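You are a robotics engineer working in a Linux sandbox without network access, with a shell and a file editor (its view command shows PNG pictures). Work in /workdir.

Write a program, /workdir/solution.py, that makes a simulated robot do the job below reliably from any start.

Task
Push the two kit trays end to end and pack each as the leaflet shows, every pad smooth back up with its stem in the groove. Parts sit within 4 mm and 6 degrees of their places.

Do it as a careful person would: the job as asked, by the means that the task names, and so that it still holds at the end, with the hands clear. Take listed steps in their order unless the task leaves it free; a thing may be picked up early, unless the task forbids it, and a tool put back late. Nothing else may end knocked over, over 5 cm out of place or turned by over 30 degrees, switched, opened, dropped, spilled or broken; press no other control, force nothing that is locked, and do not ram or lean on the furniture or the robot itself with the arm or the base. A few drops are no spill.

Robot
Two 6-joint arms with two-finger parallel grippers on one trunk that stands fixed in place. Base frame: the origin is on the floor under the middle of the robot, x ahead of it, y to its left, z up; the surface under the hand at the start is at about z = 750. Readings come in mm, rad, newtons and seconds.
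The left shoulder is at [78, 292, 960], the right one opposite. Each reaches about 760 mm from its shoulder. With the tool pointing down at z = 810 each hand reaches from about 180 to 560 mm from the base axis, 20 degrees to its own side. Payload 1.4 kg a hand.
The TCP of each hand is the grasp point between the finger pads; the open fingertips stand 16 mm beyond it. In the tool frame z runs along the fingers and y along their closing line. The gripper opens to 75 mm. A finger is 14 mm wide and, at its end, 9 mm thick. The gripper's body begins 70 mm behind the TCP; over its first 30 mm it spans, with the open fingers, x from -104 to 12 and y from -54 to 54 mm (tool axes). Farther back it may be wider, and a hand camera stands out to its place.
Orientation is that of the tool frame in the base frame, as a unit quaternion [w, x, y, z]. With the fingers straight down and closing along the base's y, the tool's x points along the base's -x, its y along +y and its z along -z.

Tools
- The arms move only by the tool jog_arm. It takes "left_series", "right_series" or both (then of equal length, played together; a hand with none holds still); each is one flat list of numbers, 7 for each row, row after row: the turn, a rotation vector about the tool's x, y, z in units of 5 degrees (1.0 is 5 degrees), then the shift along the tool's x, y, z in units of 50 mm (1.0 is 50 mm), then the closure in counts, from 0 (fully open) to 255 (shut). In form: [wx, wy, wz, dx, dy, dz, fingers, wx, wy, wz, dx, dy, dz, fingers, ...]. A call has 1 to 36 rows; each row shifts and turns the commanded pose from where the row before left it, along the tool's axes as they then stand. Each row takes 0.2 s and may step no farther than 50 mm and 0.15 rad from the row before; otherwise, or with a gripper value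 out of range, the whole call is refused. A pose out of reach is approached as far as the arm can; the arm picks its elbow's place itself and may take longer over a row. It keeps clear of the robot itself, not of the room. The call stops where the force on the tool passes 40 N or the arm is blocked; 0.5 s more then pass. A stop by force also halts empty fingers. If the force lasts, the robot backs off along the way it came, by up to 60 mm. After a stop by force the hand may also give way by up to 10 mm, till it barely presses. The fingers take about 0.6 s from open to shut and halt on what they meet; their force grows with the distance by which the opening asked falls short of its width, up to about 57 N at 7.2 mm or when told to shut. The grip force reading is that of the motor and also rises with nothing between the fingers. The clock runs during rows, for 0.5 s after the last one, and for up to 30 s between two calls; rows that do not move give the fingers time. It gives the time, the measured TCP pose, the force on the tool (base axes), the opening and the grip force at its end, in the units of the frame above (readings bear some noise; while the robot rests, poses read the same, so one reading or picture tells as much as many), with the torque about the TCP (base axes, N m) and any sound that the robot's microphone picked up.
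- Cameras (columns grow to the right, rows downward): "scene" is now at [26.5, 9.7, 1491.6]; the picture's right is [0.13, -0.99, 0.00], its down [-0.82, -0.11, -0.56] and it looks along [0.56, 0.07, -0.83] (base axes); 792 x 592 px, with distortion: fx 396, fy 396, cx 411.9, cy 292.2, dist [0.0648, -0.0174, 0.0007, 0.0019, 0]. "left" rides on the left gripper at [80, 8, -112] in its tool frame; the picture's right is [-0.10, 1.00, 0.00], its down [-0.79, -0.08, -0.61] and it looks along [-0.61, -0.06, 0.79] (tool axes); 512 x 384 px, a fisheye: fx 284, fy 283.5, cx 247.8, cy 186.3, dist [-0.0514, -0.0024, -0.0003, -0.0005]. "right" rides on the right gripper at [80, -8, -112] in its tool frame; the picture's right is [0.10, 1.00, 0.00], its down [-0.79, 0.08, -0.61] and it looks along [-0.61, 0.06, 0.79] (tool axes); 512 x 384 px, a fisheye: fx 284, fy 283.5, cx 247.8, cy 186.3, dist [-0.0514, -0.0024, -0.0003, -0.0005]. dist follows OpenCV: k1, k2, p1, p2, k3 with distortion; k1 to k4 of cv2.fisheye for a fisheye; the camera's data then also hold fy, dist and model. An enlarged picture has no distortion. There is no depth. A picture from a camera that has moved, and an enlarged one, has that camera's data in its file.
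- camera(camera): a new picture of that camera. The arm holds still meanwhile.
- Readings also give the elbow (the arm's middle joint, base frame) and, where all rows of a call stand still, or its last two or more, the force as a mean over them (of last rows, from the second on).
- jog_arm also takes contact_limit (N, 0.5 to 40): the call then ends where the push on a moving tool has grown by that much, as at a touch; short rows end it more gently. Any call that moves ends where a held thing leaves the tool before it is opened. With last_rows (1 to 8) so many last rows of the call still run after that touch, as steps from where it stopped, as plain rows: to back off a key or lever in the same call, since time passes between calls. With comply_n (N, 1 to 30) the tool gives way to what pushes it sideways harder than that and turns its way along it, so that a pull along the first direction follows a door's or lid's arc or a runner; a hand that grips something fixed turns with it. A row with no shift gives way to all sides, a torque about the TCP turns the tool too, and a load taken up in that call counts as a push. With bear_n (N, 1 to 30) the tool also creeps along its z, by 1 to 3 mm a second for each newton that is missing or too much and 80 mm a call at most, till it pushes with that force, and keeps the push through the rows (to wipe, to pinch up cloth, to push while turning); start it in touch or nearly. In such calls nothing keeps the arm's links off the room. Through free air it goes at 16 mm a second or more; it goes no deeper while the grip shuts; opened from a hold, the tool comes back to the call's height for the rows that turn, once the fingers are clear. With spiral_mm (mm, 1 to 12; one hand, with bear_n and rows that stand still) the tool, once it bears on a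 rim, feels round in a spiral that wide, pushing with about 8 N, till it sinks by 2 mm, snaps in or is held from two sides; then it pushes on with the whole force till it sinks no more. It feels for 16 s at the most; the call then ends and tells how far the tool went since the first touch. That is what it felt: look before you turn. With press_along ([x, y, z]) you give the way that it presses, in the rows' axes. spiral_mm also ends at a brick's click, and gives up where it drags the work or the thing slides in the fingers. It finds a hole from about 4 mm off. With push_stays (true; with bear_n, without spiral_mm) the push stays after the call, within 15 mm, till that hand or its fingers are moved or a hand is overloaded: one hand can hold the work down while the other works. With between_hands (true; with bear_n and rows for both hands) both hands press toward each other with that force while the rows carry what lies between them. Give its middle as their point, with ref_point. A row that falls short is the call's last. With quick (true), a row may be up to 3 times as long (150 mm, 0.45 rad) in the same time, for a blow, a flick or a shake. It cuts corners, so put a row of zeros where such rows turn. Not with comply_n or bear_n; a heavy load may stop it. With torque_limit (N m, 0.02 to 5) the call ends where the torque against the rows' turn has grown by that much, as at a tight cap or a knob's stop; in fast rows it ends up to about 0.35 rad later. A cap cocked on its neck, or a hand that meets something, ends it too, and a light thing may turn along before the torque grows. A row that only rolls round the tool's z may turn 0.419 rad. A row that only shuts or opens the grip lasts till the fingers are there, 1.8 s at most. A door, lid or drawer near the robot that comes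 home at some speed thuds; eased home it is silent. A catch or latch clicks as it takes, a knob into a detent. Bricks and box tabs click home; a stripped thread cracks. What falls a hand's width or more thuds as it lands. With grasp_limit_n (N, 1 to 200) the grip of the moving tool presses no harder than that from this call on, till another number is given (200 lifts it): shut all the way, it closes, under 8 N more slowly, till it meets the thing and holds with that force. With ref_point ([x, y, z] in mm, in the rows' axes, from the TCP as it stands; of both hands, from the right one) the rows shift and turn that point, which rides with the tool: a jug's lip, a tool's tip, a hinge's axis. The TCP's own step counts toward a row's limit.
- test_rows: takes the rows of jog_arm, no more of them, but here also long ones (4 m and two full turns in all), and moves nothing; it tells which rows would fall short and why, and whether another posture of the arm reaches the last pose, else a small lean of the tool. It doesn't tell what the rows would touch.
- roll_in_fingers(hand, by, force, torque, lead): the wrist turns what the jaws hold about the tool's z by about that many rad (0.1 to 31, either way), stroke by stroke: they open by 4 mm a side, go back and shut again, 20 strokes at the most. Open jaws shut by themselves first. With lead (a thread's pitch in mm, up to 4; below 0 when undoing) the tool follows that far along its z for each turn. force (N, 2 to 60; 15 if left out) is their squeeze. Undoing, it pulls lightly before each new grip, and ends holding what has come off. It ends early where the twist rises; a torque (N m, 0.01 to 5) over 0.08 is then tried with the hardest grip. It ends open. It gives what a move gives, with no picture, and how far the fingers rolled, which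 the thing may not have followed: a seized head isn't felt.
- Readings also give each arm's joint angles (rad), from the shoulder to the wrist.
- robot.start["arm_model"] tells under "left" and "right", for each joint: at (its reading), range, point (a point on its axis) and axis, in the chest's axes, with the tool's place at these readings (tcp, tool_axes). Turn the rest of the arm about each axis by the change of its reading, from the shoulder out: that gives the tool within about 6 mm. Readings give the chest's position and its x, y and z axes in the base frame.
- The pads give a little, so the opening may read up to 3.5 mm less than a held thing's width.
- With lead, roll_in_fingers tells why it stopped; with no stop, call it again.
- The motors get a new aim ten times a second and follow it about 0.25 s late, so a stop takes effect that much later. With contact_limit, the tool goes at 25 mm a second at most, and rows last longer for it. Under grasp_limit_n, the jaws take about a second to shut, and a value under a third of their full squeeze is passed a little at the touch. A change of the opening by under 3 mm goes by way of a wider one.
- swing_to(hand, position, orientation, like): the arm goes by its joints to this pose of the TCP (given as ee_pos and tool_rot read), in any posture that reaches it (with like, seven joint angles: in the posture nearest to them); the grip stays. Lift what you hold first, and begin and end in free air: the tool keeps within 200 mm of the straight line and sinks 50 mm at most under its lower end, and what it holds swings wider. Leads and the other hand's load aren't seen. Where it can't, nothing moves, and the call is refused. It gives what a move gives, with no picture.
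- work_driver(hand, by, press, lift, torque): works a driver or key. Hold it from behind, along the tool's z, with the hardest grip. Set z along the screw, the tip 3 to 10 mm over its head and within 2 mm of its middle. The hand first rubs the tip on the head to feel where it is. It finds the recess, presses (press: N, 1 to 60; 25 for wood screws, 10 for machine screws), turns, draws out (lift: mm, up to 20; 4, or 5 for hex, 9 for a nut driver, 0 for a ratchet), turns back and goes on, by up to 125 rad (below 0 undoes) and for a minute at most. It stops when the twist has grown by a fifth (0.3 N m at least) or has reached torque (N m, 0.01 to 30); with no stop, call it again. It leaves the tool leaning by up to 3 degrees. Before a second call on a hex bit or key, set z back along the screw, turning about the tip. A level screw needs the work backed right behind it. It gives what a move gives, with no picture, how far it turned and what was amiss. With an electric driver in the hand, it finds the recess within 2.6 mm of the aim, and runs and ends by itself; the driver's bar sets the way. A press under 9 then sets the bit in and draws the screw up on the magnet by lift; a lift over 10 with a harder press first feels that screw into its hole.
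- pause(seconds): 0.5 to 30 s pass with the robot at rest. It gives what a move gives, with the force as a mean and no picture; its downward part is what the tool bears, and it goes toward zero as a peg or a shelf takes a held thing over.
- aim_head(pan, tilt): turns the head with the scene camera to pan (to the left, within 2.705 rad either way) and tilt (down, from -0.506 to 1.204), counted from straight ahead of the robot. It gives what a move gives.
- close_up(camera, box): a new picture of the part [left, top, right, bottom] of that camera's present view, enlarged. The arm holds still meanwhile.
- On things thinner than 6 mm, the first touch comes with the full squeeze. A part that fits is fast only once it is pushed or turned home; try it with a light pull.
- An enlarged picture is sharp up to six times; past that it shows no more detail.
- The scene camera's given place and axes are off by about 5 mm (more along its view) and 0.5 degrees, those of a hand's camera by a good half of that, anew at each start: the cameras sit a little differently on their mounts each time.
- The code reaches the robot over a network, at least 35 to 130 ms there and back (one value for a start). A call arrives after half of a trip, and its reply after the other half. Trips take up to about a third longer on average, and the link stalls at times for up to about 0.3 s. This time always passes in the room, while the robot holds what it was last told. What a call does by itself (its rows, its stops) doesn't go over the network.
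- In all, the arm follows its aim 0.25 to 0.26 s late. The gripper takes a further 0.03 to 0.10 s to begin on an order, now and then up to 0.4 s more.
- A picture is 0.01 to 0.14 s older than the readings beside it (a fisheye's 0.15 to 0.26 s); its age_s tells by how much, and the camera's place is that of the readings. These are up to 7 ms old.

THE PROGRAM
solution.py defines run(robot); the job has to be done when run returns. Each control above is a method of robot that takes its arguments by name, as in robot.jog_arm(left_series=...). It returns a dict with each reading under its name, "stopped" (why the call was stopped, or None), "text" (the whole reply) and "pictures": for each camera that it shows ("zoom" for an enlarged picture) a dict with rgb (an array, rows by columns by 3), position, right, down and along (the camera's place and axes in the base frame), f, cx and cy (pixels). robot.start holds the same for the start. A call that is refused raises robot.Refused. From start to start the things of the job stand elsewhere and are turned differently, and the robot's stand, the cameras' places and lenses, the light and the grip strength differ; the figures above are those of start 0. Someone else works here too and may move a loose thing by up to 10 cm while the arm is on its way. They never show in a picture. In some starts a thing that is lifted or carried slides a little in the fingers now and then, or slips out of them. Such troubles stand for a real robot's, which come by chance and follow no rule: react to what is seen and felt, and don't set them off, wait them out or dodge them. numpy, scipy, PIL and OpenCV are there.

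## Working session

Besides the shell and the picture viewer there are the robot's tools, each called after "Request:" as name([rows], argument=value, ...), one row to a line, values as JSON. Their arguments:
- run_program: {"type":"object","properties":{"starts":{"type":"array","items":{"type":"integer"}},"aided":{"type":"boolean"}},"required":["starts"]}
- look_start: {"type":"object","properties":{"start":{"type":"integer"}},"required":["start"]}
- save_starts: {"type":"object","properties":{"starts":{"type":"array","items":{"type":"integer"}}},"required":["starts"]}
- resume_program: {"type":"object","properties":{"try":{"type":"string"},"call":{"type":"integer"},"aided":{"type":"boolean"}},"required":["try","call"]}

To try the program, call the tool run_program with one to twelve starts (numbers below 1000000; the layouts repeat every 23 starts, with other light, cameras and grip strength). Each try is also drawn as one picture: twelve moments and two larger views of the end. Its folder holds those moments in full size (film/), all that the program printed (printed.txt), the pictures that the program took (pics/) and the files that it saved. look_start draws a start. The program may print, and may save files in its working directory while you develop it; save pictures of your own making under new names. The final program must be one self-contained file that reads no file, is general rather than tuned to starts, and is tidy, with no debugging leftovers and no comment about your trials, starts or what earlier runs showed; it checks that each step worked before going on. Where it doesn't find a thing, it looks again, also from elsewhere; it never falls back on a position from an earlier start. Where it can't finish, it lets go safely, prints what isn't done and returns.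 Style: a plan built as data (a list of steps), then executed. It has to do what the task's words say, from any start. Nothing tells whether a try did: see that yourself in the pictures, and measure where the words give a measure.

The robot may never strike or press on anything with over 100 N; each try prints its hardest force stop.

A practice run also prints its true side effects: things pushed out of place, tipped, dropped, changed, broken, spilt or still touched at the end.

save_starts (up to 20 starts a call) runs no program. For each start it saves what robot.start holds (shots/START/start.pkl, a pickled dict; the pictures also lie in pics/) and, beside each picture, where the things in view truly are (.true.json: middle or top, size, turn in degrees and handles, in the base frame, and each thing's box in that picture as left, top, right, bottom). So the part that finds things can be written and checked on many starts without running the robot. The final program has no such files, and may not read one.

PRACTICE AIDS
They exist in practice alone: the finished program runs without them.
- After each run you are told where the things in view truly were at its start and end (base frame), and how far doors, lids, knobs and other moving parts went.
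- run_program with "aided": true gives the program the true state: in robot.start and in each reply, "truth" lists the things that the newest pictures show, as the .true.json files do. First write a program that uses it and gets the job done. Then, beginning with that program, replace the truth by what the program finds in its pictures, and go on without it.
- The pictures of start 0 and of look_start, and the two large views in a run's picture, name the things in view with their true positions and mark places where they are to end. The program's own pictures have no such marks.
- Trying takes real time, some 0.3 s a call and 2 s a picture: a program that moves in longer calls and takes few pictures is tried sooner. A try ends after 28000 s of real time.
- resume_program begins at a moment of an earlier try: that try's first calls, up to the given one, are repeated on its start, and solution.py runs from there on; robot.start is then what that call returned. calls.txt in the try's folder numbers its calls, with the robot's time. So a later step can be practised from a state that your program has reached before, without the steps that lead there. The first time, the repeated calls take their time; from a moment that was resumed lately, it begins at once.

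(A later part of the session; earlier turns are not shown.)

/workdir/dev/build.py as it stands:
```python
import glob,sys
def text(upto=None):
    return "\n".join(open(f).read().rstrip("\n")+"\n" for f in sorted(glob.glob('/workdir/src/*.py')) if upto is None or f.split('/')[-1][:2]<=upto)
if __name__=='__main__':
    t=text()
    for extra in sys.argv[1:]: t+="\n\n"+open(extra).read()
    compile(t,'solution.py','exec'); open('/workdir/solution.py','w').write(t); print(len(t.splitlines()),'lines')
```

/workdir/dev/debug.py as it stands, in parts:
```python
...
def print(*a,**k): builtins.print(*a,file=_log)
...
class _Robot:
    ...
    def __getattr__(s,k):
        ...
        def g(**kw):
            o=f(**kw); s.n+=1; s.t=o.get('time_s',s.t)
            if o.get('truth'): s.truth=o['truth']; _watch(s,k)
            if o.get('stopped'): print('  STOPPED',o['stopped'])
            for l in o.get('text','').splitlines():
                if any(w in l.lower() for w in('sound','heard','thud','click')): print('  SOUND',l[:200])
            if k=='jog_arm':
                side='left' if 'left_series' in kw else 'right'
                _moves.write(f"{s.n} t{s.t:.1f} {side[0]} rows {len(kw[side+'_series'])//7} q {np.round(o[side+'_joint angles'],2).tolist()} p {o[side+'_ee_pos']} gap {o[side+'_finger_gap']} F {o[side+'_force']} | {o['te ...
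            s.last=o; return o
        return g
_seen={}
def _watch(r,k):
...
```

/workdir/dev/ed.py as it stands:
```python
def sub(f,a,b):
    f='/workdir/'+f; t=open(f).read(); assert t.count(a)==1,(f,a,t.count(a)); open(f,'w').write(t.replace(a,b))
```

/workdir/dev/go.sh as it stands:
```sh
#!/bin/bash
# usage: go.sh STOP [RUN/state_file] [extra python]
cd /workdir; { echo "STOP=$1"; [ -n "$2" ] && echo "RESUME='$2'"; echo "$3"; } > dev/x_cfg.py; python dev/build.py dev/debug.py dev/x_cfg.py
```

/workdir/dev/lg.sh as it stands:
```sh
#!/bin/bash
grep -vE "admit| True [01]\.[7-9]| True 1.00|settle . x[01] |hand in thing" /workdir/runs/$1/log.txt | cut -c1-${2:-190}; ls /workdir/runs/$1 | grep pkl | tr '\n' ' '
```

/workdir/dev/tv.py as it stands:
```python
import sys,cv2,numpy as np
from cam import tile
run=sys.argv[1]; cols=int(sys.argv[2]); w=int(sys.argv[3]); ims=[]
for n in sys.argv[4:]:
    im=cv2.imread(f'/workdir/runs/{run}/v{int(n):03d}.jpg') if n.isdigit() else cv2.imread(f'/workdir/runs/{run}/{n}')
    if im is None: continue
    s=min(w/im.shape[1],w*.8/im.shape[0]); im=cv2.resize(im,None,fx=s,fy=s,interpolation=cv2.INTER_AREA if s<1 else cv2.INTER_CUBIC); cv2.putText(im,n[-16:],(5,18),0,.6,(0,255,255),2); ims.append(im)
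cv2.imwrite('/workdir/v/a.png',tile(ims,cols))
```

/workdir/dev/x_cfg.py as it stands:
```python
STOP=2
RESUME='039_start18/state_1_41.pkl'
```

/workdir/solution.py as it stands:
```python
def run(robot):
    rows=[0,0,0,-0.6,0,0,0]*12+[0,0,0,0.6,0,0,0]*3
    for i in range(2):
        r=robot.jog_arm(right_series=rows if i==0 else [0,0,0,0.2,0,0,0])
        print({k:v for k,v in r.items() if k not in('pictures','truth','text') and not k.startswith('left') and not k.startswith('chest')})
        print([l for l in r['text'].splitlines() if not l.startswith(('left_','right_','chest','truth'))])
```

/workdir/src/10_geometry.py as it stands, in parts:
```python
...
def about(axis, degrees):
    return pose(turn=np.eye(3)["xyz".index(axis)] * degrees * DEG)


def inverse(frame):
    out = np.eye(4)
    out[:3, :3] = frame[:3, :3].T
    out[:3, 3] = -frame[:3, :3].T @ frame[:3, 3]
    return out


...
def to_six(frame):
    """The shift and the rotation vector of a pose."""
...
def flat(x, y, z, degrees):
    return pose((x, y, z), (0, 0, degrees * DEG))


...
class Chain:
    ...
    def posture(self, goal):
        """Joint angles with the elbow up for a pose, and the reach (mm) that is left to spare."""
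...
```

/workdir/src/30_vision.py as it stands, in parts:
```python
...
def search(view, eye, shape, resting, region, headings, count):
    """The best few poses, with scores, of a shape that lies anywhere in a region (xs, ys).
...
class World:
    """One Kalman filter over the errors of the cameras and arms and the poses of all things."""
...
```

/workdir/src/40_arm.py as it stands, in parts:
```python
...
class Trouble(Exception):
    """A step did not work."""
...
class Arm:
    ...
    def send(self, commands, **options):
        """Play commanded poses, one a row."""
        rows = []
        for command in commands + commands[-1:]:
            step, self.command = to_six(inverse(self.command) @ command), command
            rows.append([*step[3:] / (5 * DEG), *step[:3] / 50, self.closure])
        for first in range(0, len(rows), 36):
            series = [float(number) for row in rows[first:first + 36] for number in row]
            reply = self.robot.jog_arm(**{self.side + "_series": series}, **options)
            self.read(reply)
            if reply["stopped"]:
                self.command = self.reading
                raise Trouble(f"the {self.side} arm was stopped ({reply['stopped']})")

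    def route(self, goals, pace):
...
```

```bash
cd /workdir; awk '/^== 7/,/^== 8/' runs/039_start5/log.txt | grep -vE " s (tray|post|link|cable|pouch)" | cut -c1-230 | head -24; echo; awk '/^== 10/,/^== 12/' runs/039_start5/log.txt | grep -vE " s (tray|post|link|pad)" | cut -c1-200 | head -64
```

```text
== 7 pack a pad into the left tray call 236 t 344 real 488
 pick pad 2 left room 42 at [344.1, 330.6, 783.7, -0.5, 0.0, -5.5] grip [-64.4, 0.0, 19.9, 0.0, -30.0, 0.0]
  v87 l pad 2: True 0.73/0.80 L336 d=[-3.1, 2.3, -4.0, 0.8, 0.4, -0.1]
  v88 l pad 2: True 0.70/0.71 L261 d=[-1.0, -0.1, 0.3, 0.2, 0.0, -0.0]
  settle l x1 [-1.8, -0.4, -0.5, 0.1, 0.2, -0.2]
  settle l x6 [-10.1, -2.7, 10.0, -0.3, 0.6, -0.1]
pack a pad into the left tray: the left hand did not get to its place
  v90 s pad 1: True 0.94 L387 d=[0.1, 0.1, -0.1, -0.0, -0.0, -0.0]
  v90 s pad 2: True 0.93 L387 d=[0.0, 0.1, -0.1, -0.1, 0.0, 0.0]
 pick pad 2 left room 40 at [343.4, 330.9, 783.3, -0.3, -0.1, -5.5] grip [-64.4, 0.0, 19.9, 0.0, -30.0, 0.0]
  v93 l pad 2: True 0.81 L351 d=[-1.3, 1.0, -1.6, 0.3, 0.2, -0.0]
  v94 l pad 2: True 0.81 L348 d=[-1.0, 0.7, -0.8, 0.1, 0.2, 0.1]
  settle l x6 [-70.0, 4.2, 102.7, 0.5, 2.5, 0.5]
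pack a pad into the left tray: the left hand did not get to its place
  v96 s pad 1: True 0.94 L387 d=[0.0, 0.0, -0.1, -0.0, -0.0, -0.0]
  v96 s pad 2: True 0.93 L387 d=[0.0, 0.0, -0.1, -0.0, -0.0, 0.0]
 pick pad 2 left room 39 at [343.2, 331.0, 783.2, -0.3, -0.1, -5.5] grip [-64.4, 0.0, 19.9, 0.0, -30.0, 0.0]
  v99 l pad 2: True 0.88 L390 d=[-0.1, 1.6, -0.5, 0.0, 0.1, 0.1]
  v100 l pad 2: True 0.88 L390 d=[-0.0, 0.6, -0.3, 0.0, 0.0, 0.0]
  settle l x6 [-121.7, 12.4, 221.7, 1.3, 1.8, 1.0]
pack a pad into the left tray: the left hand did not get to its place
  v102 s pad 1: True 0.94 L387 d=[0.0, 0.0, -0.0, -0.0, -0.0, -0.0]
  v102 s pad 2: True 0.93 L387 d=[0.0, 0.0, -0.1, -0.0, -0.0, 0.0]
 pick pad 2 left room 39 at [343.2, 331.1, 783.2, -0.3, -0.1, -5.5] grip [-64.4, 0.0, 19.9, 0.0, -30.0, 0.0]

== 10 pack a pouch into the right tray call 375 t 513 real 715
 pick pouch 1 right room 16 at [557.6, -479.7, 756.0, 1.5, -1.9, -94.7] grip [23.1, -0.9, 40.4, 3.0, -20.0, -0.5]
  v134 r pouch 1: True 0.44/0.73 L78 d=[1.0, 3.1, 0.6, 0.4, -0.3, -0.2]
  v135 r pouch 1: True 0.72 L76 d=[0.0, 0.5, 0.2, -0.0, -0.0, -0.1]
  settle r x2 [-0.9, 0.4, -1.9, 0.2, 0.3, -0.2]
  settle r x6 [-0.4, 2.5, 7.7, 0.4, 0.3, 0.4]
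pack a pouch into the right tray: the right hand did not get to its place
  v137 s cable 1: True 0.66 L284 d=[-0.0, -0.0, 0.0, 0.0, -0.0, -0.0]
  v137 s cable 2: True 0.70 L288 d=[-0.0, -0.0, 0.0, 0.0, -0.0, -0.0]
  v138 s pouch 1: True 1.00 L84 d=[-0.0, 0.1, -0.0, 0.3, 0.0, 0.0]
 pick pouch 1 right room 12 at [558.3, -480.2, 755.7, 1.6, -2.4, -94.8] grip [21.6, 0.0, 40.5, 0.0, -25.0, 0.0]
  v139 r pouch 1: False 0.01/0.01 L77 d=[-0.0, 0.0, -0.0, 0.0, 0.0, 0.0]
pack a pouch into the right tray: pouch 1 is not where it was
  v141 s cable 1: True 0.65/0.69 L288 d=[-0.1, -0.0, 0.0, 0.1, -0.0, -0.0]
  v141 s cable 2: True 0.71 L288 d=[-0.0, -0.0, 0.0, 0.0, -0.0, -0.0]
  v142 s pouch 1: True 1.00 L84 d=[-0.0, 0.1, -0.0, 0.2, 0.0, 0.0]
 pick pouch 1 right room 13 at [558.4, -480.3, 755.7, 1.8, -2.5, -94.8] grip [21.6, 0.0, 40.5, 0.0, -25.0, 0.0]
  v143 r pouch 1: False 0.18/0.29 L76 d=[0.0, -1.5, 0.1, 0.1, 0.0, 0.2]
pack a pouch into the right tray: pouch 1 is not where it was
  v145 s cable 1: True 0.65/0.69 L288 d=[-0.1, -0.0, 0.1, 0.1, -0.0, -0.0]
  v145 s cable 2: True 0.71 L288 d=[-0.0, -0.0, 0.0, -0.0, -0.0, -0.0]
  v146 s pouch 1: True 0.99 L84 d=[-0.0, 0.1, -0.0, 0.2, 0.0, 0.0]
 pick pouch 1 right room 14 at [558.4, -480.3, 755.7, 2.0, -2.7, -94.8] grip [21.6, 0.0, 40.5, 0.0, -25.0, 0.0]
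  v147 r pouch 1: False 0.09/0.16 L79 d=[-0.3, -3.2, -0.0, 0.2, -0.0, 0.1]
pack a pouch into the right tray: pouch 1 is not where it was
FAILED pack a pouch into the right tray
== 11 pack a cable into the left tray call 405 t 569 real 773
 pick cable 2 right room 26 at [402.1, -470.3, 756.1, 0.2, -0.6, -96.1] grip [-1.9, 0.5, 20.9, 0.0, -20.0, 0.0]
  v148 r cable 2: False 0.00/0.00 L312 d=[-0.0, -0.0, -0.0, -0.0, -0.0, -0.0]
pack a cable into the left tray: cable 2 is not where it was
  v150 s cable 1: True 0.68 L284 d=[-0.0, -0.0, 0.0, 0.0, -0.0, -0.0]
  v150 s cable 2: True 0.70 L288 d=[-0.0, -0.0, 0.0, 0.0, -0.0, -0.0]
 pick cable 2 right room 26 at [402.1, -470.3, 756.1, 0.2, -0.6, -96.1] grip [-1.9, 0.5, 20.9, 0.0, -20.0, 0.0]
  v151 r cable 2: True 0.84 L310 d=[-0.1, -0.8, 0.4, -0.1, 0.1, 0.2]
  v152 r cable 2: True 0.75 L310 d=[0.5, -0.6, 0.6, 0.0, -0.0, 0.0]
  settle r x1 [-0.2, 0.4, 0.5, -0.0, -0.0, 0.2]
  settle r x1 [0.1, 0.1, -0.3, -0.0, -0.0, -0.0]
  open 0: gap 17.4 force 21.9 hand moved [-1.3, 0.2, -0.9, 0.2, 0.2, -0.0]
  lifted gap 17.4 F [-0.5  0.7 -1.4] lead [-10.9 -12.4  -7.2   7.4   2.8  -8.9] bias [-8.  -1.6  2.4 -0.4  6.1 -6.1] band [4.1 9.6 7.2 7.4 6.3 5.8]
  v153 r cable 2: True 0.55/0.59 L186 d=[1.4, -0.7, 1.4, -0.1, -2.9, 0.0]
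  v153 r tray 1: True 0.92 L468 d=[-2.1, -0.6, -0.4, 0.1, 0.5, -0.3]
  v154 s cable 2: True 0.91 L44 d=[0.2, -0.2, -0.2, 0.1, -0.1, 0.0]
    belief [ 21.3 -26.1 159.7] minus truth [3.8 1.  3.7] yaw 1.0 tilt 3 z [145. 168.]
  settle r x2 [1.1, 1.1, 0.2, 0.3, -0.2, 0.1]
  v155 r cable 2: True 0.66 L186 d=[-0.4, -0.1, 0.4, -0.0, -0.0, -0.1]
  v155 r tray 1: True 0.81 L504 d=[1.0, -1.0, 0.1, -0.1, 0.1, -0.3]
  v156 s cable 2: True 1.00 L32 d=[0.0, -0.0, -0.0, 0.1, -0.0, 0.0]
    belief [ 17.7 -24.  129.1] minus truth [4.4 0.4 3.1] yaw 1.0 tilt 0 z [117. 134.]
  settle r x1 [-0.6, -0.2, 0.7, -0.3, 0.1, 0.2]
  settle r x3 [-0.7, 0.2, -1.2, 0.0, 0.0, -0.0]
  press r x1 [0.9, 0.2, 1.4, 0.2, -0.1, -0.1] F [0.5 0.8 0.6]
  release at [0.9, 0.3, 1.4, 0.2, -0.1, -0.1] F [0.5 0.8 0.6] lead [  0.3   4.3  30.5 -15.9   7.5   0.6] bias [ 1.  -5.3 21.1 -8.6  0.3  0.5]
  open 21: gap 20.9 force 0.0 hand moved [0.1, -0.4, -1.0, -0.2, -0.1, 0.1]
 pick cable 2 left room 43 at [353.6, 81.0, 855.0, 0.1, -0.2, -1.0] grip [-1.9, 0.5, 20.9, 0.0, -20.0, 0.0]
  MOVED call 436 kit cable bundle [348.  82. 876.] -> [348.  80. 841.] yaw -2.0 tilt 18 z [819.0, 864.0]
  v157 l cable 2: False 0.39/0.38 L280 d=[-3.4, 1.5, -4.4, -0.6, -6.1, -5.2]
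pack a cable into the left tray: cable 2 is not where it was
  v159 s cable 1: True 0.76 L286 d=[-0.0, -0.0, 0.0, 0.0, -0.0, -0.0]
  v159 s cable 2: False 0.33/0.42 L240 d=[-9.6, -0.3, -4.5, -0.4, -1.2, -2.7]
pack a cable into the left tray: cable 2 was not found
  v162 s cable 1: True 0.69 L284 d=[-0.0, -0.0, 0.0, -0.0, -0.0, -0.0]
pack a cable into the left tray: cable 2 was not found
FAILED pack a cable into the left tray
== 12 pack a cable into the right tray call 443 t 628 real 868
```

```bash
cd /workdir/dev && python - <<'E'
from ed import sub
sub('dev/debug.py',"""| {o['text'].splitlines()[0][:230]}\\n")""","""\\n")
                for kk,v in o.items():
                    if kk not in _KNOWN and not kk.startswith(('left_','right_')) and 'joints allow' not in kk: print('  REPLY',s.n,kk,str(v)[:200])""")
sub('dev/debug.py',"_seen={}","_seen={}; _KNOWN={'stopped','text','pictures','truth','time_s','chest position','chest axes','head pan, tilt'}")
sub('src/40_arm.py',"""            if reply["stopped"]:
                self.command = self.reading
                raise Trouble(f"the {self.side} arm was stopped ({reply['stopped']})")
""","""            why = reply["stopped"] or next((reply[key] for key in reply if "out of reach" in key), None)
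            if why:
                self.command = self.reading
                raise Trouble(f"the {self.side} arm was stopped ({why})")
""")
E
cd ..; ls runs/039_start5/*.pkl | xargs -n1 basename | tr '\n' ' '; dev/go.sh 8 039_start5/state_7_236.pkl ""
```

```text
state_0_0.pkl state_10_375.pkl state_11_405.pkl state_12_443.pkl state_1_41.pkl state_2_42.pkl state_3_110.pkl state_4_136.pkl state_5_164.pkl state_6_190.pkl state_7_236.pkl state_8_293.pkl state_9_348.pkl 1652 lines
```

Request:
resume_program(try="039_start5", call=236, aided=true)

```text
start 5: the program ran to its end; ended at 362 s after 11 calls; force stops 0; side effects: none; picture: runs/043_start5/film.png
truly, at the start (base frame, mm): kit post middle [518.0, 49.0, 804.0], turned 0.0 degrees; kit link arm middle [287.0, -462.0, 764.0], turned -93.0 degrees; kit charging pad middle [333.0, 330.0, 788.0], turned -97.0 degrees; kit screw pouch middle [491.0, -481.0, 771.0], turned -95.0 degrees; kit cable bundle middle [384.0, -471.0, 764.0], turned -97.0 degrees; kit tray middle [324.0, -230.0, 801.0], turned -82.0 degrees; kit post middle [518.0, -196.0, 804.0], turned 0.0 degrees; kit link arm middle [335.0, -466.0, 764.0], turned -96.0 degrees; kit charging pad middle [477.0, 306.0, 788.0], turned -102.0 degrees; kit screw pouch middle [541.0, -485.0, 771.0], turned -95.0 degrees; kit cable bundle middle [440.0, -476.0, 764.0], turned -94.0 degrees; kit tray middle [338.0, 80.0, 801.0], turned -90.0 degrees; post rest middle [508.0, -75.0, 775.0], turned -90.0 degrees; pad rest middle [406.0, 318.0, 767.0], turned -100.0 degrees; leaflet middle [669.0, -59.0, 1017.0], turned -89.0 degrees; small parts board middle [406.0, -473.0, 759.0], turned -95.0 degrees
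truly, at the end (base frame, mm): kit post middle [333.0, 109.0, 805.0], turned -3.0 degrees; kit link arm middle [375.0, -172.0, 832.0], turned -91.0 degrees; kit charging pad middle [333.0, 330.0, 788.0], turned -97.0 degrees; kit screw pouch middle [491.0, -481.0, 771.0], turned -95.0 degrees; kit cable bundle middle [384.0, -471.0, 764.0], turned -97.0 degrees; kit tray middle [331.0, -130.0, 801.0], turned -91.0 degrees; kit post middle [331.0, -126.0, 805.0], turned -2.0 degrees; kit link arm middle [379.0, 62.0, 832.0], turned -92.0 degrees; kit charging pad middle [477.0, 306.0, 788.0], turned -102.0 degrees; kit screw pouch middle [541.0, -485.0, 771.0], turned -95.0 degrees; kit cable bundle middle [440.0, -476.0, 764.0], turned -94.0 degrees; kit tray middle [336.0, 107.0, 801.0], turned -92.0 degrees; small parts board middle [406.0, -473.0, 759.0], turned -95.0 degrees; pad rest middle [406.0, 318.0, 767.0], turned -100.0 degrees
FAILED pack a pad into the left tray
== end call 247 t 362 real 279
```

```bash
cd /workdir; dev/lg.sh 043_start5 260 | head -30; tail -8 runs/043_start5/moves.txt
```

```text
== 7 pack a pad into the left tray call 236 t 0 real 263
 pick pad 2 left room 42 at [344.1, 330.6, 783.7, -0.5, 0.0, -5.5] grip [-64.4, 0.0, 19.9, 0.0, -30.0, 0.0]
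  REPLY 243 left hand out of reach, approached as far as the arm can row 1 (row 1: the arm would meet the robot's body; short by 7.0 mm and 0.0 rad)
TROUBLE the left arm was stopped (row 1 (row 1: the arm would meet the robot's body; short by 7.0 mm and 0.0 rad))
FAILED pack a pad into the left tray
not done pack a pad into the left tray
 TRUE post tray 107.0 [-3.1  1.9 55. ] yaw -1.0 tilt 90 z [  7. 102.]
 TRUE link arm tray -130.0 [ 44.7 -41.2  82. ] yaw -90.0 tilt 0 z [74. 90.]
 TRUE post tray -130.0 [-0.1  4.  55. ] yaw -1.0 tilt 90 z [  7. 102.]
 TRUE link arm tray 107.0 [ 44.5 -43.5  82. ] yaw -90.0 tilt 0 z [74. 90.]
== end call 247 t 362 real 279
state_7_236.pkl 237 t346.8 r rows 19 q [-1.08, 0.04, 0.0, 1.71, 1.22, 1.5, -0.16] p [197.3, -544.6, 994.8] gap 74.7 F [-1.0, 4.2, -2.0] 
238 t351.3 l rows 19 q [-0.34, -0.7, 0.0, 2.68, 0.67, 1.38, -0.44] p [231.5, 345.7, 889.0] gap 28.1 F [-0.9, 0.7, 1.3] 
240 t353.6 l rows 4 q [-0.24, -0.41, 0.0, 2.81, 0.23, 1.42, -0.37] p [262.8, 341.8, 832.3] gap 28.1 F [-1.1, 0.8, 1.9] 
242 t355.4 l rows 3 q [-0.22, -0.31, 0.0, 2.84, 0.09, 1.44, -0.34] p [270.1, 340.4, 815.8] gap 28.1 F [-0.8, 1.3, 2.8] 
243 t356.3 l rows 3 q [-0.22, -0.31, 0.0, 2.84, 0.09, 1.44, -0.34] p [270.0, 340.4, 815.8] gap 28.1 F [-0.4, 1.7, 1.2] 
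244 t361.9 l rows 24 q [-1.05, 0.0, 0.0, 1.74, 1.12, 1.57, -0.24] p [198.9, 565.3, 999.6] gap 28.1 F [0.6, -1.9, -0.9] 
```

```bash
cd /workdir; cat > dev/x_body.py <<'E'
def run(robot):
    world=World(); arms=[Arm(robot,world,s) for s in('right','left')]
    def test(arm,poses):
        rows=[];c=arm.reading
        for p in poses:
            st=to_six(inverse(c)@p); c=p; rows+=[*st[3:]/(5*DEG),*st[:3]/50,0]
        r=robot.test_rows(**{arm.side+'_series':[float(x) for x in rows]})
        return {k:v for k,v in r.items() if k not in('text','pictures','truth','stopped') and not k.startswith(('left_','right_','chest'))}
    first=True
    import re
    for arm,y in((arms[1],330),(arms[1],100),(arms[0],-470)):
      for z in(780,860,940):
        out=[]
        for tilt,roll in((0,0),(15,0),(30,0),(45,0),(15,90),(30,90),(15,-90),(30,-90)):
            xs=np.arange(400,100,-10)
            poses=[flat(x,y,z,roll)@about('y',-tilt)@DOWN for x in xs]
            r=test(arm,poses)
            if first: print(str(r)[:600]); first=False
            t=' '.join(map(str,r.values()))
            m=re.search(r'row (\d+): ([^;]*)',t)
            if m:
                i=int(m.group(1))-1; out.append(f"{tilt}/{roll}:{xs[i]}{'B' if 'body' in m.group(2) else '('+m.group(2)[:12]+')'}[{arm.chain.posture(poses[i])[1]:.0f}]")
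            else: out.append(f'{tilt}/{roll}:ok')
        print(arm.side,y,z,' '.join(out))
E
python dev/build.py dev/x_body.py
```

```text
1469 lines
```

Request:
run_program(starts=[5], aided=true)

```text
start 5: the program ran to its end; ended at 10 s after 72 calls; force stops 0; side effects: none; picture: runs/044_start5/film.png
truly, at the start (base frame, mm): kit post middle [518.0, 49.0, 804.0], turned 0.0 degrees; kit link arm middle [287.0, -462.0, 764.0], turned -93.0 degrees; kit charging pad middle [333.0, 330.0, 788.0], turned -97.0 degrees; kit screw pouch middle [491.0, -481.0, 771.0], turned -95.0 degrees; kit cable bundle middle [384.0, -471.0, 764.0], turned -97.0 degrees; kit tray middle [324.0, -230.0, 801.0], turned -82.0 degrees; kit post middle [518.0, -196.0, 804.0], turned 0.0 degrees; kit link arm middle [335.0, -466.0, 764.0], turned -96.0 degrees; kit charging pad middle [477.0, 306.0, 788.0], turned -102.0 degrees; kit screw pouch middle [541.0, -485.0, 771.0], turned -95.0 degrees; kit cable bundle middle [440.0, -476.0, 764.0], turned -94.0 degrees; kit tray middle [338.0, 80.0, 801.0], turned -90.0 degrees; post rest middle [508.0, -75.0, 775.0], turned -90.0 degrees; pad rest middle [406.0, 318.0, 767.0], turned -100.0 degrees; leaflet middle [669.0, -59.0, 1017.0], turned -89.0 degrees; small parts board middle [406.0, -473.0, 759.0], turned -95.0 degrees
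truly, at the end (base frame, mm): kit post middle [518.0, 49.0, 804.0], turned 0.0 degrees; kit link arm middle [287.0, -462.0, 764.0], turned -93.0 degrees; kit charging pad middle [333.0, 330.0, 788.0], turned -97.0 degrees; kit screw pouch middle [491.0, -481.0, 771.0], turned -95.0 degrees; kit cable bundle middle [384.0, -471.0, 764.0], turned -97.0 degrees; kit tray middle [324.0, -230.0, 801.0], turned -82.0 degrees; kit post middle [518.0, -196.0, 804.0], turned 0.0 degrees; kit link arm middle [335.0, -466.0, 764.0], turned -96.0 degrees; kit charging pad middle [477.0, 306.0, 788.0], turned -102.0 degrees; kit screw pouch middle [541.0, -485.0, 771.0], turned -95.0 degrees; kit cable bundle middle [440.0, -476.0, 764.0], turned -94.0 degrees; kit tray middle [338.0, 80.0, 801.0], turned -90.0 degrees; post rest middle [508.0, -75.0, 775.0], turned -90.0 degrees; pad rest middle [406.0, 318.0, 767.0], turned -100.0 degrees; leaflet middle [669.0, -59.0, 1017.0], turned -89.0 degrees; small parts board middle [406.0, -473.0, 759.0], turned -95.0 degrees
{'left hand would fall short': "row 22, 23, 24, 25, 26, 27, 28, 29, 30 (row 22: the arm would meet the robot's body; short by 7.0 mm and 0.0 rad; no clear posture reaches the last pose from here)"}
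left 330 780 0/0:190B[66] 15/0:270B[80] 30/0:310B[59] 45/0:320B[17] 15/90:220B[55] 30/90:220B[57] 15/-90:220B[59] 30/-90:220B[-1]
left 330 860 0/0:210B[115] 15/0:240B[95] 30/0:250B[59] 45/0:260B[21] 15/90:200B[83] 30/90:200B[73] 15/-90:200B[53] 30/-90:210(joint 6 at i)[-7]
left 330 940 0/0:130B[37] 15/0:190B[83] 30/0:240B[115] 45/0:270B[85] 15/90:180B[46] 30/90:180B[27] 15/-90:180B[25] 30/-90:210(joint 6 at i)[-7]
left 100 780 0/0:160B[123] 15/0:270B[149] 30/0:310B[131] 45/0:320B[99] 15/90:400(joint 6 at i)[-12] 30/90:400(joint 6 at i)[-41] 15/-90:220B[119] 30/-90:220B[80]
left 100 860 0/0:160B[144] 15/0:160B[130] 30/0:170B[115] 45/0:170B[103] 15/90:400(joint 6 at i)[-12] 30/90:400(joint 6 at i)[-41] 15/-90:200B[139] 30/-90:200B[100]
left 100 940 0/0:ok 15/0:ok 30/0:ok 45/0:ok 15/90:400(joint 6 at i)[-12] 30/90:400(joint 4 at i)[-41] 15/-90:ok 30/-90:ok
right -470 780 0/0:160B[103] 15/0:180B[83] 30/0:200B[64] 45/0:230B[47] 15/90:380(joint 6 at i)[-3] 30/90:400(joint 6 at i)[-28] 15/-90:160B[70] 30/-90:220B[67]
right -470 860 0/0:160B[133] 15/0:160B[111] 30/0:160B[94] 45/0:170B[82] 15/90:370(joint 6 at i)[-6] 30/90:400(joint 6 at i)[-28] 15/-90:120B[95] 30/-90:130B[60]
right -470 940 0/0:ok 15/0:ok 30/0:ok 45/0:ok 15/90:370(joint 6 at i)[-6] 30/90:400(joint 4, 6 a)[-28] 15/-90:ok 30/-90:110B[115]
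```

```bash
cd /workdir; awk '/^== 4/,/^== 5/' runs/039_start0/log.txt | grep -vE " (s|r|l) (tray|post|link|cable|pouch|pad) .: True" | cut -c1-200 | head -36; echo; awk '/^== 9/,/^== 10/' runs/039_start9/log.txt | grep -vE " s (tray|post|link|pad|cable) " | cut -c1-200 | head -44
```

```text
== 4 pack a post into the right tray call 230 t 294 real 422
 pick post 2 right room 4 at [614.8, -44.2, 799.0, 0.3, 0.3, 0.6] grip [-10.5, 44.9, 41.6, 0.0, -42.0, 0.0]
  settle r x1 [-1.5, -1.0, 0.5, 0.2, -0.1, 0.0]
  settle r x6 [0.3, -0.4, -1.9, -0.1, 0.1, -0.1]
  open 0: gap 24.7 force 57.1 hand moved [-0.8, 1.2, -0.0, 0.3, 0.1, 0.1]
  lifted gap 24.7 F [-0.8  0.  -5.9] lead [  0.3 -10.4 -10.7  17.   -8.6   2.7] bias [-1.   3.1 -0.2  7.4 -1.6 -1.3] band [ 4.2 14.6  9.1  5.8  6.7  7.1]
    belief [ -6.2   2.5 179.2] minus truth [-2.2 -0.5  0.2] yaw -7.0 tilt 90 z [129. 230.]
  settle r x1 [-1.2, 0.1, 0.8, -0.1, 0.1, 0.1]
  v100 s post 2: None 0.00 L0 d=[0.0, 0.0, 0.0, 0.0, 0.0, 0.0]
    belief [ -4.9   1.3 157.2] minus truth [-2.9 -0.7  0.2] yaw 24.0 tilt 91 z [109. 205.]
  settle r x2 [0.4, -0.1, 0.7, -0.0, -0.2, -0.0]
  settle r x2 [-0.1, -0.4, -0.1, -0.1, 0.0, 0.1]
  settle r x1 [-0.0, 0.3, -0.3, 0.0, 0.2, -0.1]
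  settle r x3 [1.2, -0.1, 0.4, 0.1, -0.1, -0.1]
  press r x3 [1.7, 1.7, 7.6, 0.5, -0.6, 0.1] F [-2.6 -1.   8.6]
  settle r x1 [-0.3, 0.4, 0.1, 0.6, -0.1, -0.3]
  v102 s post 2: None 0.00 L0 d=[0.0, 0.0, 0.0, 0.0, 0.0, 0.0]
    belief [ -4.9  -0.1 155.2] minus truth [-0.9 -1.1  0.2] yaw -2.0 tilt 90 z [108. 202.]
  settle r x0 [-0.5, -0.3, 0.8, 0.4, 0.0, -0.3]
  settle r x2 [0.7, 0.4, 0.1, -0.2, -0.2, 0.1]
  settle r x1 [-0.4, -0.7, 1.3, 0.2, -0.3, -0.0]
  settle r x2 [0.5, 0.3, 1.2, 0.1, -0.2, -0.2]
  press r x3 [3.7, 0.2, 8.0, 0.2, -1.0, -0.4] F [-3.  -1.8  7.2]
  settle r x1 [1.2, 1.0, -1.2, -0.0, -0.2, -0.1]
  v104 s post 2: None 0.00 L0 d=[0.0, 0.0, 0.0, 0.0, 0.0, 0.0]
    belief [ -1.    2.8 154.4] minus truth [-0.  -1.2  0.4] yaw 20.0 tilt 90 z [107. 202.]
  settle r x0 [1.1, -0.0, -0.6, -0.2, -0.2, -0.1]
  settle r x1 [-0.3, -0.7, 0.4, 0.1, 0.1, -0.0]
  settle r x1 [0.3, 0.2, 0.3, -0.0, 0.1, 0.0]
  settle r x1 [0.1, 1.0, 0.9, 0.2, -0.4, -0.0]
  press r x3 [2.0, 0.8, 8.1, 0.4, -0.9, -0.2] F [-2.8 -2.4  6.3]
  settle r x1 [0.3, -0.4, 2.4, 0.1, -0.4, 0.0]
  v106 s post 2: None 0.00 L0 d=[0.0, 0.0, 0.0, 0.0, 0.0, 0.0]
    belief [ -1.6   0.1 158.7] minus truth [ 2.4 -1.9  0.7] yaw 16.0 tilt 90 z [111. 205.]
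  settle r x1 [-0.2, 0.7, 1.0, 0.1, -0.3, -0.2]
  settle r x1 [0.3, -0.4, -0.3, 0.0, 0.4, -0.0]

== 9 pack a pouch into the left tray call 281 t 390 real 537
 pick pouch 2 right room 37 at [507.5, -346.2, 756.0, 0.5, -0.4, -88.1] grip [23.1, 0.0, 40.4, 0.0, -20.0, 0.0]
  v97 r pouch 2: True 0.68 L82 d=[0.8, 4.5, 0.2, 0.3, -0.1, 0.1]
  v98 r pouch 2: True 0.45/0.89 L76 d=[0.8, 1.0, 0.9, -0.1, -0.1, -0.2]
  settle r x1 [-0.3, -0.8, -1.9, 0.2, 0.1, 0.1]
  settle r x6 [-2.2, -0.2, -0.7, 0.1, 0.4, -0.1]
  open 0: gap 4.8 force 16.7 hand moved [1.7, -0.1, 1.8, -0.1, -0.3, -0.2]
  lifted gap 4.8 F [-1.2  0.  -2. ] lead [ -3.2 -19.8  -4.2  -0.6   4.5   2.2] bias [-0.7 -4.8  1.1 -4.7  2.6  1.5] band [ 5.  15.   9.6  5.8  5.4  5.4]
  v99 r pouch 2: True 0.64/0.64 L59 d=[-0.1, -0.0, -0.2, -0.0, -0.2, -0.2]
  v99 r tray 2: True 0.98 L504 d=[-0.2, 0.6, -1.1, -0.1, 0.2, 0.1]
  v100 s pouch 2: None 0.00 L0 d=[0.0, 0.0, 0.0, 0.0, 0.0, 0.0]
    belief [-25.7 -78.5 154.2] minus truth [-2.  -0.2  1.2] yaw 0.0 tilt 89 z [132. 174.]
  settle r x4 [-0.4, 0.9, 0.8, 0.1, 0.1, 0.2]
  v101 r pouch 2: True 0.62/0.60 L60 d=[-0.3, -0.1, -0.4, -0.0, 0.0, -0.1]
  v101 r tray 2: True 0.99 L576 d=[1.5, -0.8, 0.7, 0.0, -0.1, -0.1]
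  v102 s pouch 2: None 0.00 L0 d=[0.0, 0.0, 0.0, 0.0, 0.0, 0.0]
    belief [-27.5 -75.6 128.5] minus truth [-1.8 -0.5  0.5] yaw 0.0 tilt 90 z [107. 149.]
  settle r x2 [-0.2, 0.3, -0.5, -0.0, -0.0, 0.2]
  settle r x5 [0.2, 0.3, 0.4, -0.1, -0.2, -0.0]
  settle r x6 [1.7, 2.6, 9.8, 1.0, -1.0, 0.1]
  settle r x3 [-0.1, -0.7, -1.0, -0.1, 0.1, 0.0]
  v103 r pouch 2: True 0.83 L59 d=[-0.6, -0.1, -0.2, -0.0, 0.4, -0.1]
  v103 r tray 2: True 0.97 L580 d=[1.6, -0.8, -0.6, -0.1, 0.1, -0.1]
  v104 s pouch 2: None 0.00 L0 d=[0.0, 0.0, 0.0, 0.0, 0.0, 0.0]
    belief [-29.2 -79.  128.3] minus truth [-2.5  0.1  0.3] yaw 0.0 tilt 87 z [106. 151.]
  settle r x2 [0.7, 0.7, -0.8, -0.0, 0.1, 0.0]
  settle r x1 [-0.3, 0.5, -0.3, 0.0, -0.0, 0.2]
  settle r x6 [1.9, 2.2, 9.7, 0.8, -1.0, 0.0]
  settle r x2 [-0.4, -0.4, -0.4, -0.1, 0.2, -0.0]
  v105 r pouch 2: True 0.78 L60 d=[-0.6, 0.0, -0.0, -0.0, 0.4, -0.1]
  v105 r tray 2: True 0.99 L572 d=[2.3, -0.4, 0.5, -0.0, -0.0, 0.1]
  v106 s pouch 2: None 0.00 L0 d=[0.0, 0.0, 0.0, 0.0, 0.0, 0.0]
    belief [-28.1 -75.8 128.2] minus truth [-3.4  0.4  0.2] yaw 0.0 tilt 87 z [105. 151.]
  settle r x1 [-0.1, 0.5, 0.5, 0.0, -0.2, -0.2]
  settle r x6 [-3.8, -4.9, -7.3, -1.2, 1.1, -0.2]
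  settle r x2 [0.3, 1.2, 0.8, -0.0, -0.2, -0.2]
  v107 r pouch 2: True 0.68 L59 d=[0.0, 0.1, 0.4, 0.0, 0.3, -0.1]
  v107 r tray 2: True 0.98 L536 d=[-0.3, 1.3, 0.5, 0.1, 0.0, 0.2]
  v108 s pouch 2: None 0.00 L0 d=[0.0, 0.0, 0.0, 0.0, 0.0, 0.0]
    belief [-24.  -78.3 130.1] minus truth [-2.2 -0.1 -0.9] yaw 0.0 tilt 90 z [110. 152.]
  settle r x0 [0.8, 0.1, 0.7, -0.1, -0.1, -0.4]
  settle r x2 [0.1, 0.1, -1.5, -0.2, 0.1, 0.1]
  settle r x6 [2.8, 2.4, 9.9, 1.0, -1.3, -0.0]
pack a pouch into the left tray: pouch 2 does not go down into its place
```

```bash
cd /workdir; awk '/^== 4/,/^== 5/' runs/039_start0/log.txt | grep -E "press|release|PACKED|post 2: (True|False)|open" | cut -c1-160 | sed -n '1,9p;$p' ; awk '/^== 4/,/^== 5/' runs/039_start0/log.txt | tail -12 | cut -c1-200; echo;  awk '/^== 9/,/^== 10/' runs/039_start9/log.txt | tail -22 | cut -c1-200; cd dev; python tv.py 039_start9 3 512 98 101 107
```

```text
  v95 r post 2: True 0.62/0.77 L849 d=[-3.8, 0.9, 8.1, -0.4, -1.1, -0.8]
  v96 r post 2: True 0.82 L720 d=[-1.1, -3.1, 1.6, 0.0, 0.0, -0.4]
  open 0: gap 24.7 force 57.1 hand moved [-0.8, 1.2, -0.0, 0.3, 0.1, 0.1]
  v97 r post 2: True 0.91 L666 d=[-4.7, 0.2, -3.1, 0.6, 3.3, 0.2]
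  v98 s post 2: True 1.00 L63 d=[0.7, 0.1, 0.0, 0.0, -0.0, -0.2]
  v99 r post 2: True 0.90 L669 d=[0.0, -0.0, 0.0, -0.0, -0.2, 0.0]
  press r x3 [1.7, 1.7, 7.6, 0.5, -0.6, 0.1] F [-2.6 -1.   8.6]
  v101 r post 2: True 0.88 L663 d=[0.0, -0.1, 0.0, -0.1, 0.2, 0.0]
  press r x3 [3.7, 0.2, 8.0, 0.2, -1.0, -0.4] F [-3.  -1.8  7.2]
 PACKED post 2 off [1.5, 2.4, -0.0, 0.5, 0.9, 0.5] tray [423.5, -91.9, 750.9, -0.0, -0.2, -1.5]
  settle r x2 [-0.4, 0.4, 0.7, -0.0, -0.0, 0.0]
  settle r x1 [-0.8, -0.4, -0.9, 0.2, -0.1, -0.0]
  settle r x1 [0.6, 0.6, -0.1, -0.1, -0.1, 0.1]
  press r x3 [3.2, 1.5, 4.9, 0.7, -1.0, -0.3] F [-2.  -1.3 -0.2]
  release at [2.8, 3.7, 2.9, 0.9, -0.8, -0.0] F [-0.9 -3.5  1.1] lead [ 3.8 28.  -6.9 22.1 -7.  -7.5] bias [ 2.8  3.2 -0.2  5.3  0.3 -2.8]
  open 28: gap 28.5 force 0.1 hand moved [0.6, 0.6, -1.2, -0.1, 0.1, -0.1]
  MOVED call 467 kit post [428. -84. 905.] -> [432. -81. 805.] yaw -1.0 tilt 90 z [757.0, 852.0]
  v148 r tray 2: True 1.00 L500 d=[1.7, 1.2, 0.5, 0.3, -0.4, -0.2]
  v148 r post 2: True 0.79 L282 d=[1.5, 2.4, -0.1, 0.5, 0.9, 0.4]
 PACKED post 2 off [1.5, 2.4, -0.0, 0.5, 0.9, 0.5] tray [423.5, -91.9, 750.9, -0.0, -0.2, -1.5]
    belief [-1.7  3.9 54.6] minus truth [-2.6 -0.1 -0.4] yaw 0.0 tilt 90 z [  7. 102.]
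== 5 pack a link into the left tray call 467 t 625 real 974

    belief [-27.8 -76.2 128.6] minus truth [-2.2 -0.  -0.4] yaw 1.0 tilt 88 z [108. 151.]
  settle r x4 [0.4, -0.8, 1.0, -0.0, 0.0, -0.0]
  settle r x2 [0.6, -0.5, -1.2, 0.1, -0.1, -0.1]
  settle r x6 [2.4, 3.1, 9.7, 1.0, -1.3, 0.2]
  settle r x2 [-0.3, 0.6, 1.0, 0.1, -0.1, 0.0]
  v116 r pouch 2: True 0.71 L59 d=[-0.3, -0.0, 0.2, -0.0, 0.4, -0.0]
  v116 r tray 2: True 0.96 L584 d=[2.1, -0.5, 0.0, -0.1, 0.1, 0.1]
  v117 s pouch 2: None 0.00 L0 d=[0.0, 0.0, 0.0, 0.0, 0.0, 0.0]
  v117 s tray 2: True 0.45/0.96 L492 d=[0.2, 0.0, -0.0, 0.0, 0.0, 0.0]
    belief [-29.9 -77.7 129.9] minus truth [-1.8 -0.1 -1.1] yaw -1.0 tilt 88 z [108. 153.]
  settle r x1 [-1.0, 0.4, -0.2, -0.2, 0.2, 0.5]
  settle r x1 [-0.6, 0.0, 0.6, -0.3, 0.4, -0.0]
  settle r x1 [-0.2, 0.2, 0.9, -0.3, 0.3, -0.0]
  press r x3 [2.2, 1.5, 1.3, 0.4, -0.6, -0.1] F [ 2.9  3.7 -0.1]
  release at [-2.1, 0.3, 8.7, 0.4, -0.6, -0.2] F [ 2.9  3.7 -0.1] lead [  4.8 -10.2   4.   14.1 -14.5   5.1] bias [ -1.6   0.8   5.5 -14.    2.7   1.2]
  open 10: gap 10.2 force 0.0 hand moved [-3.5, -2.2, -1.3, -0.6, 0.8, 0.2]
  MOVED call 390 kit screw pouch [366.  74. 881.] -> [367.  71. 835.] yaw 1.0 tilt 90 z [809.0, 861.0]
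  v118 r tray 2: True 0.97 L544 d=[0.3, 1.5, 0.9, 0.1, 0.0, 0.2]
  v118 r pouch 2: True 0.68 L68 d=[0.6, -2.9, 0.3, 3.3, 0.3, -1.3]
 PACKED pouch 2 off [0.6, -2.8, 0.3, 3.3, 0.2, -1.3] tray [382.2, 146.4, 750.2, 0.0, 0.1, 0.8]
    belief [-26.7 -80.7  84.9] minus truth [-0.9  0.4 -0.1] yaw -1.0 tilt 90 z [ 59. 111.]
== 10 pack a pouch into the right tray call 390 t 534 real 764
```

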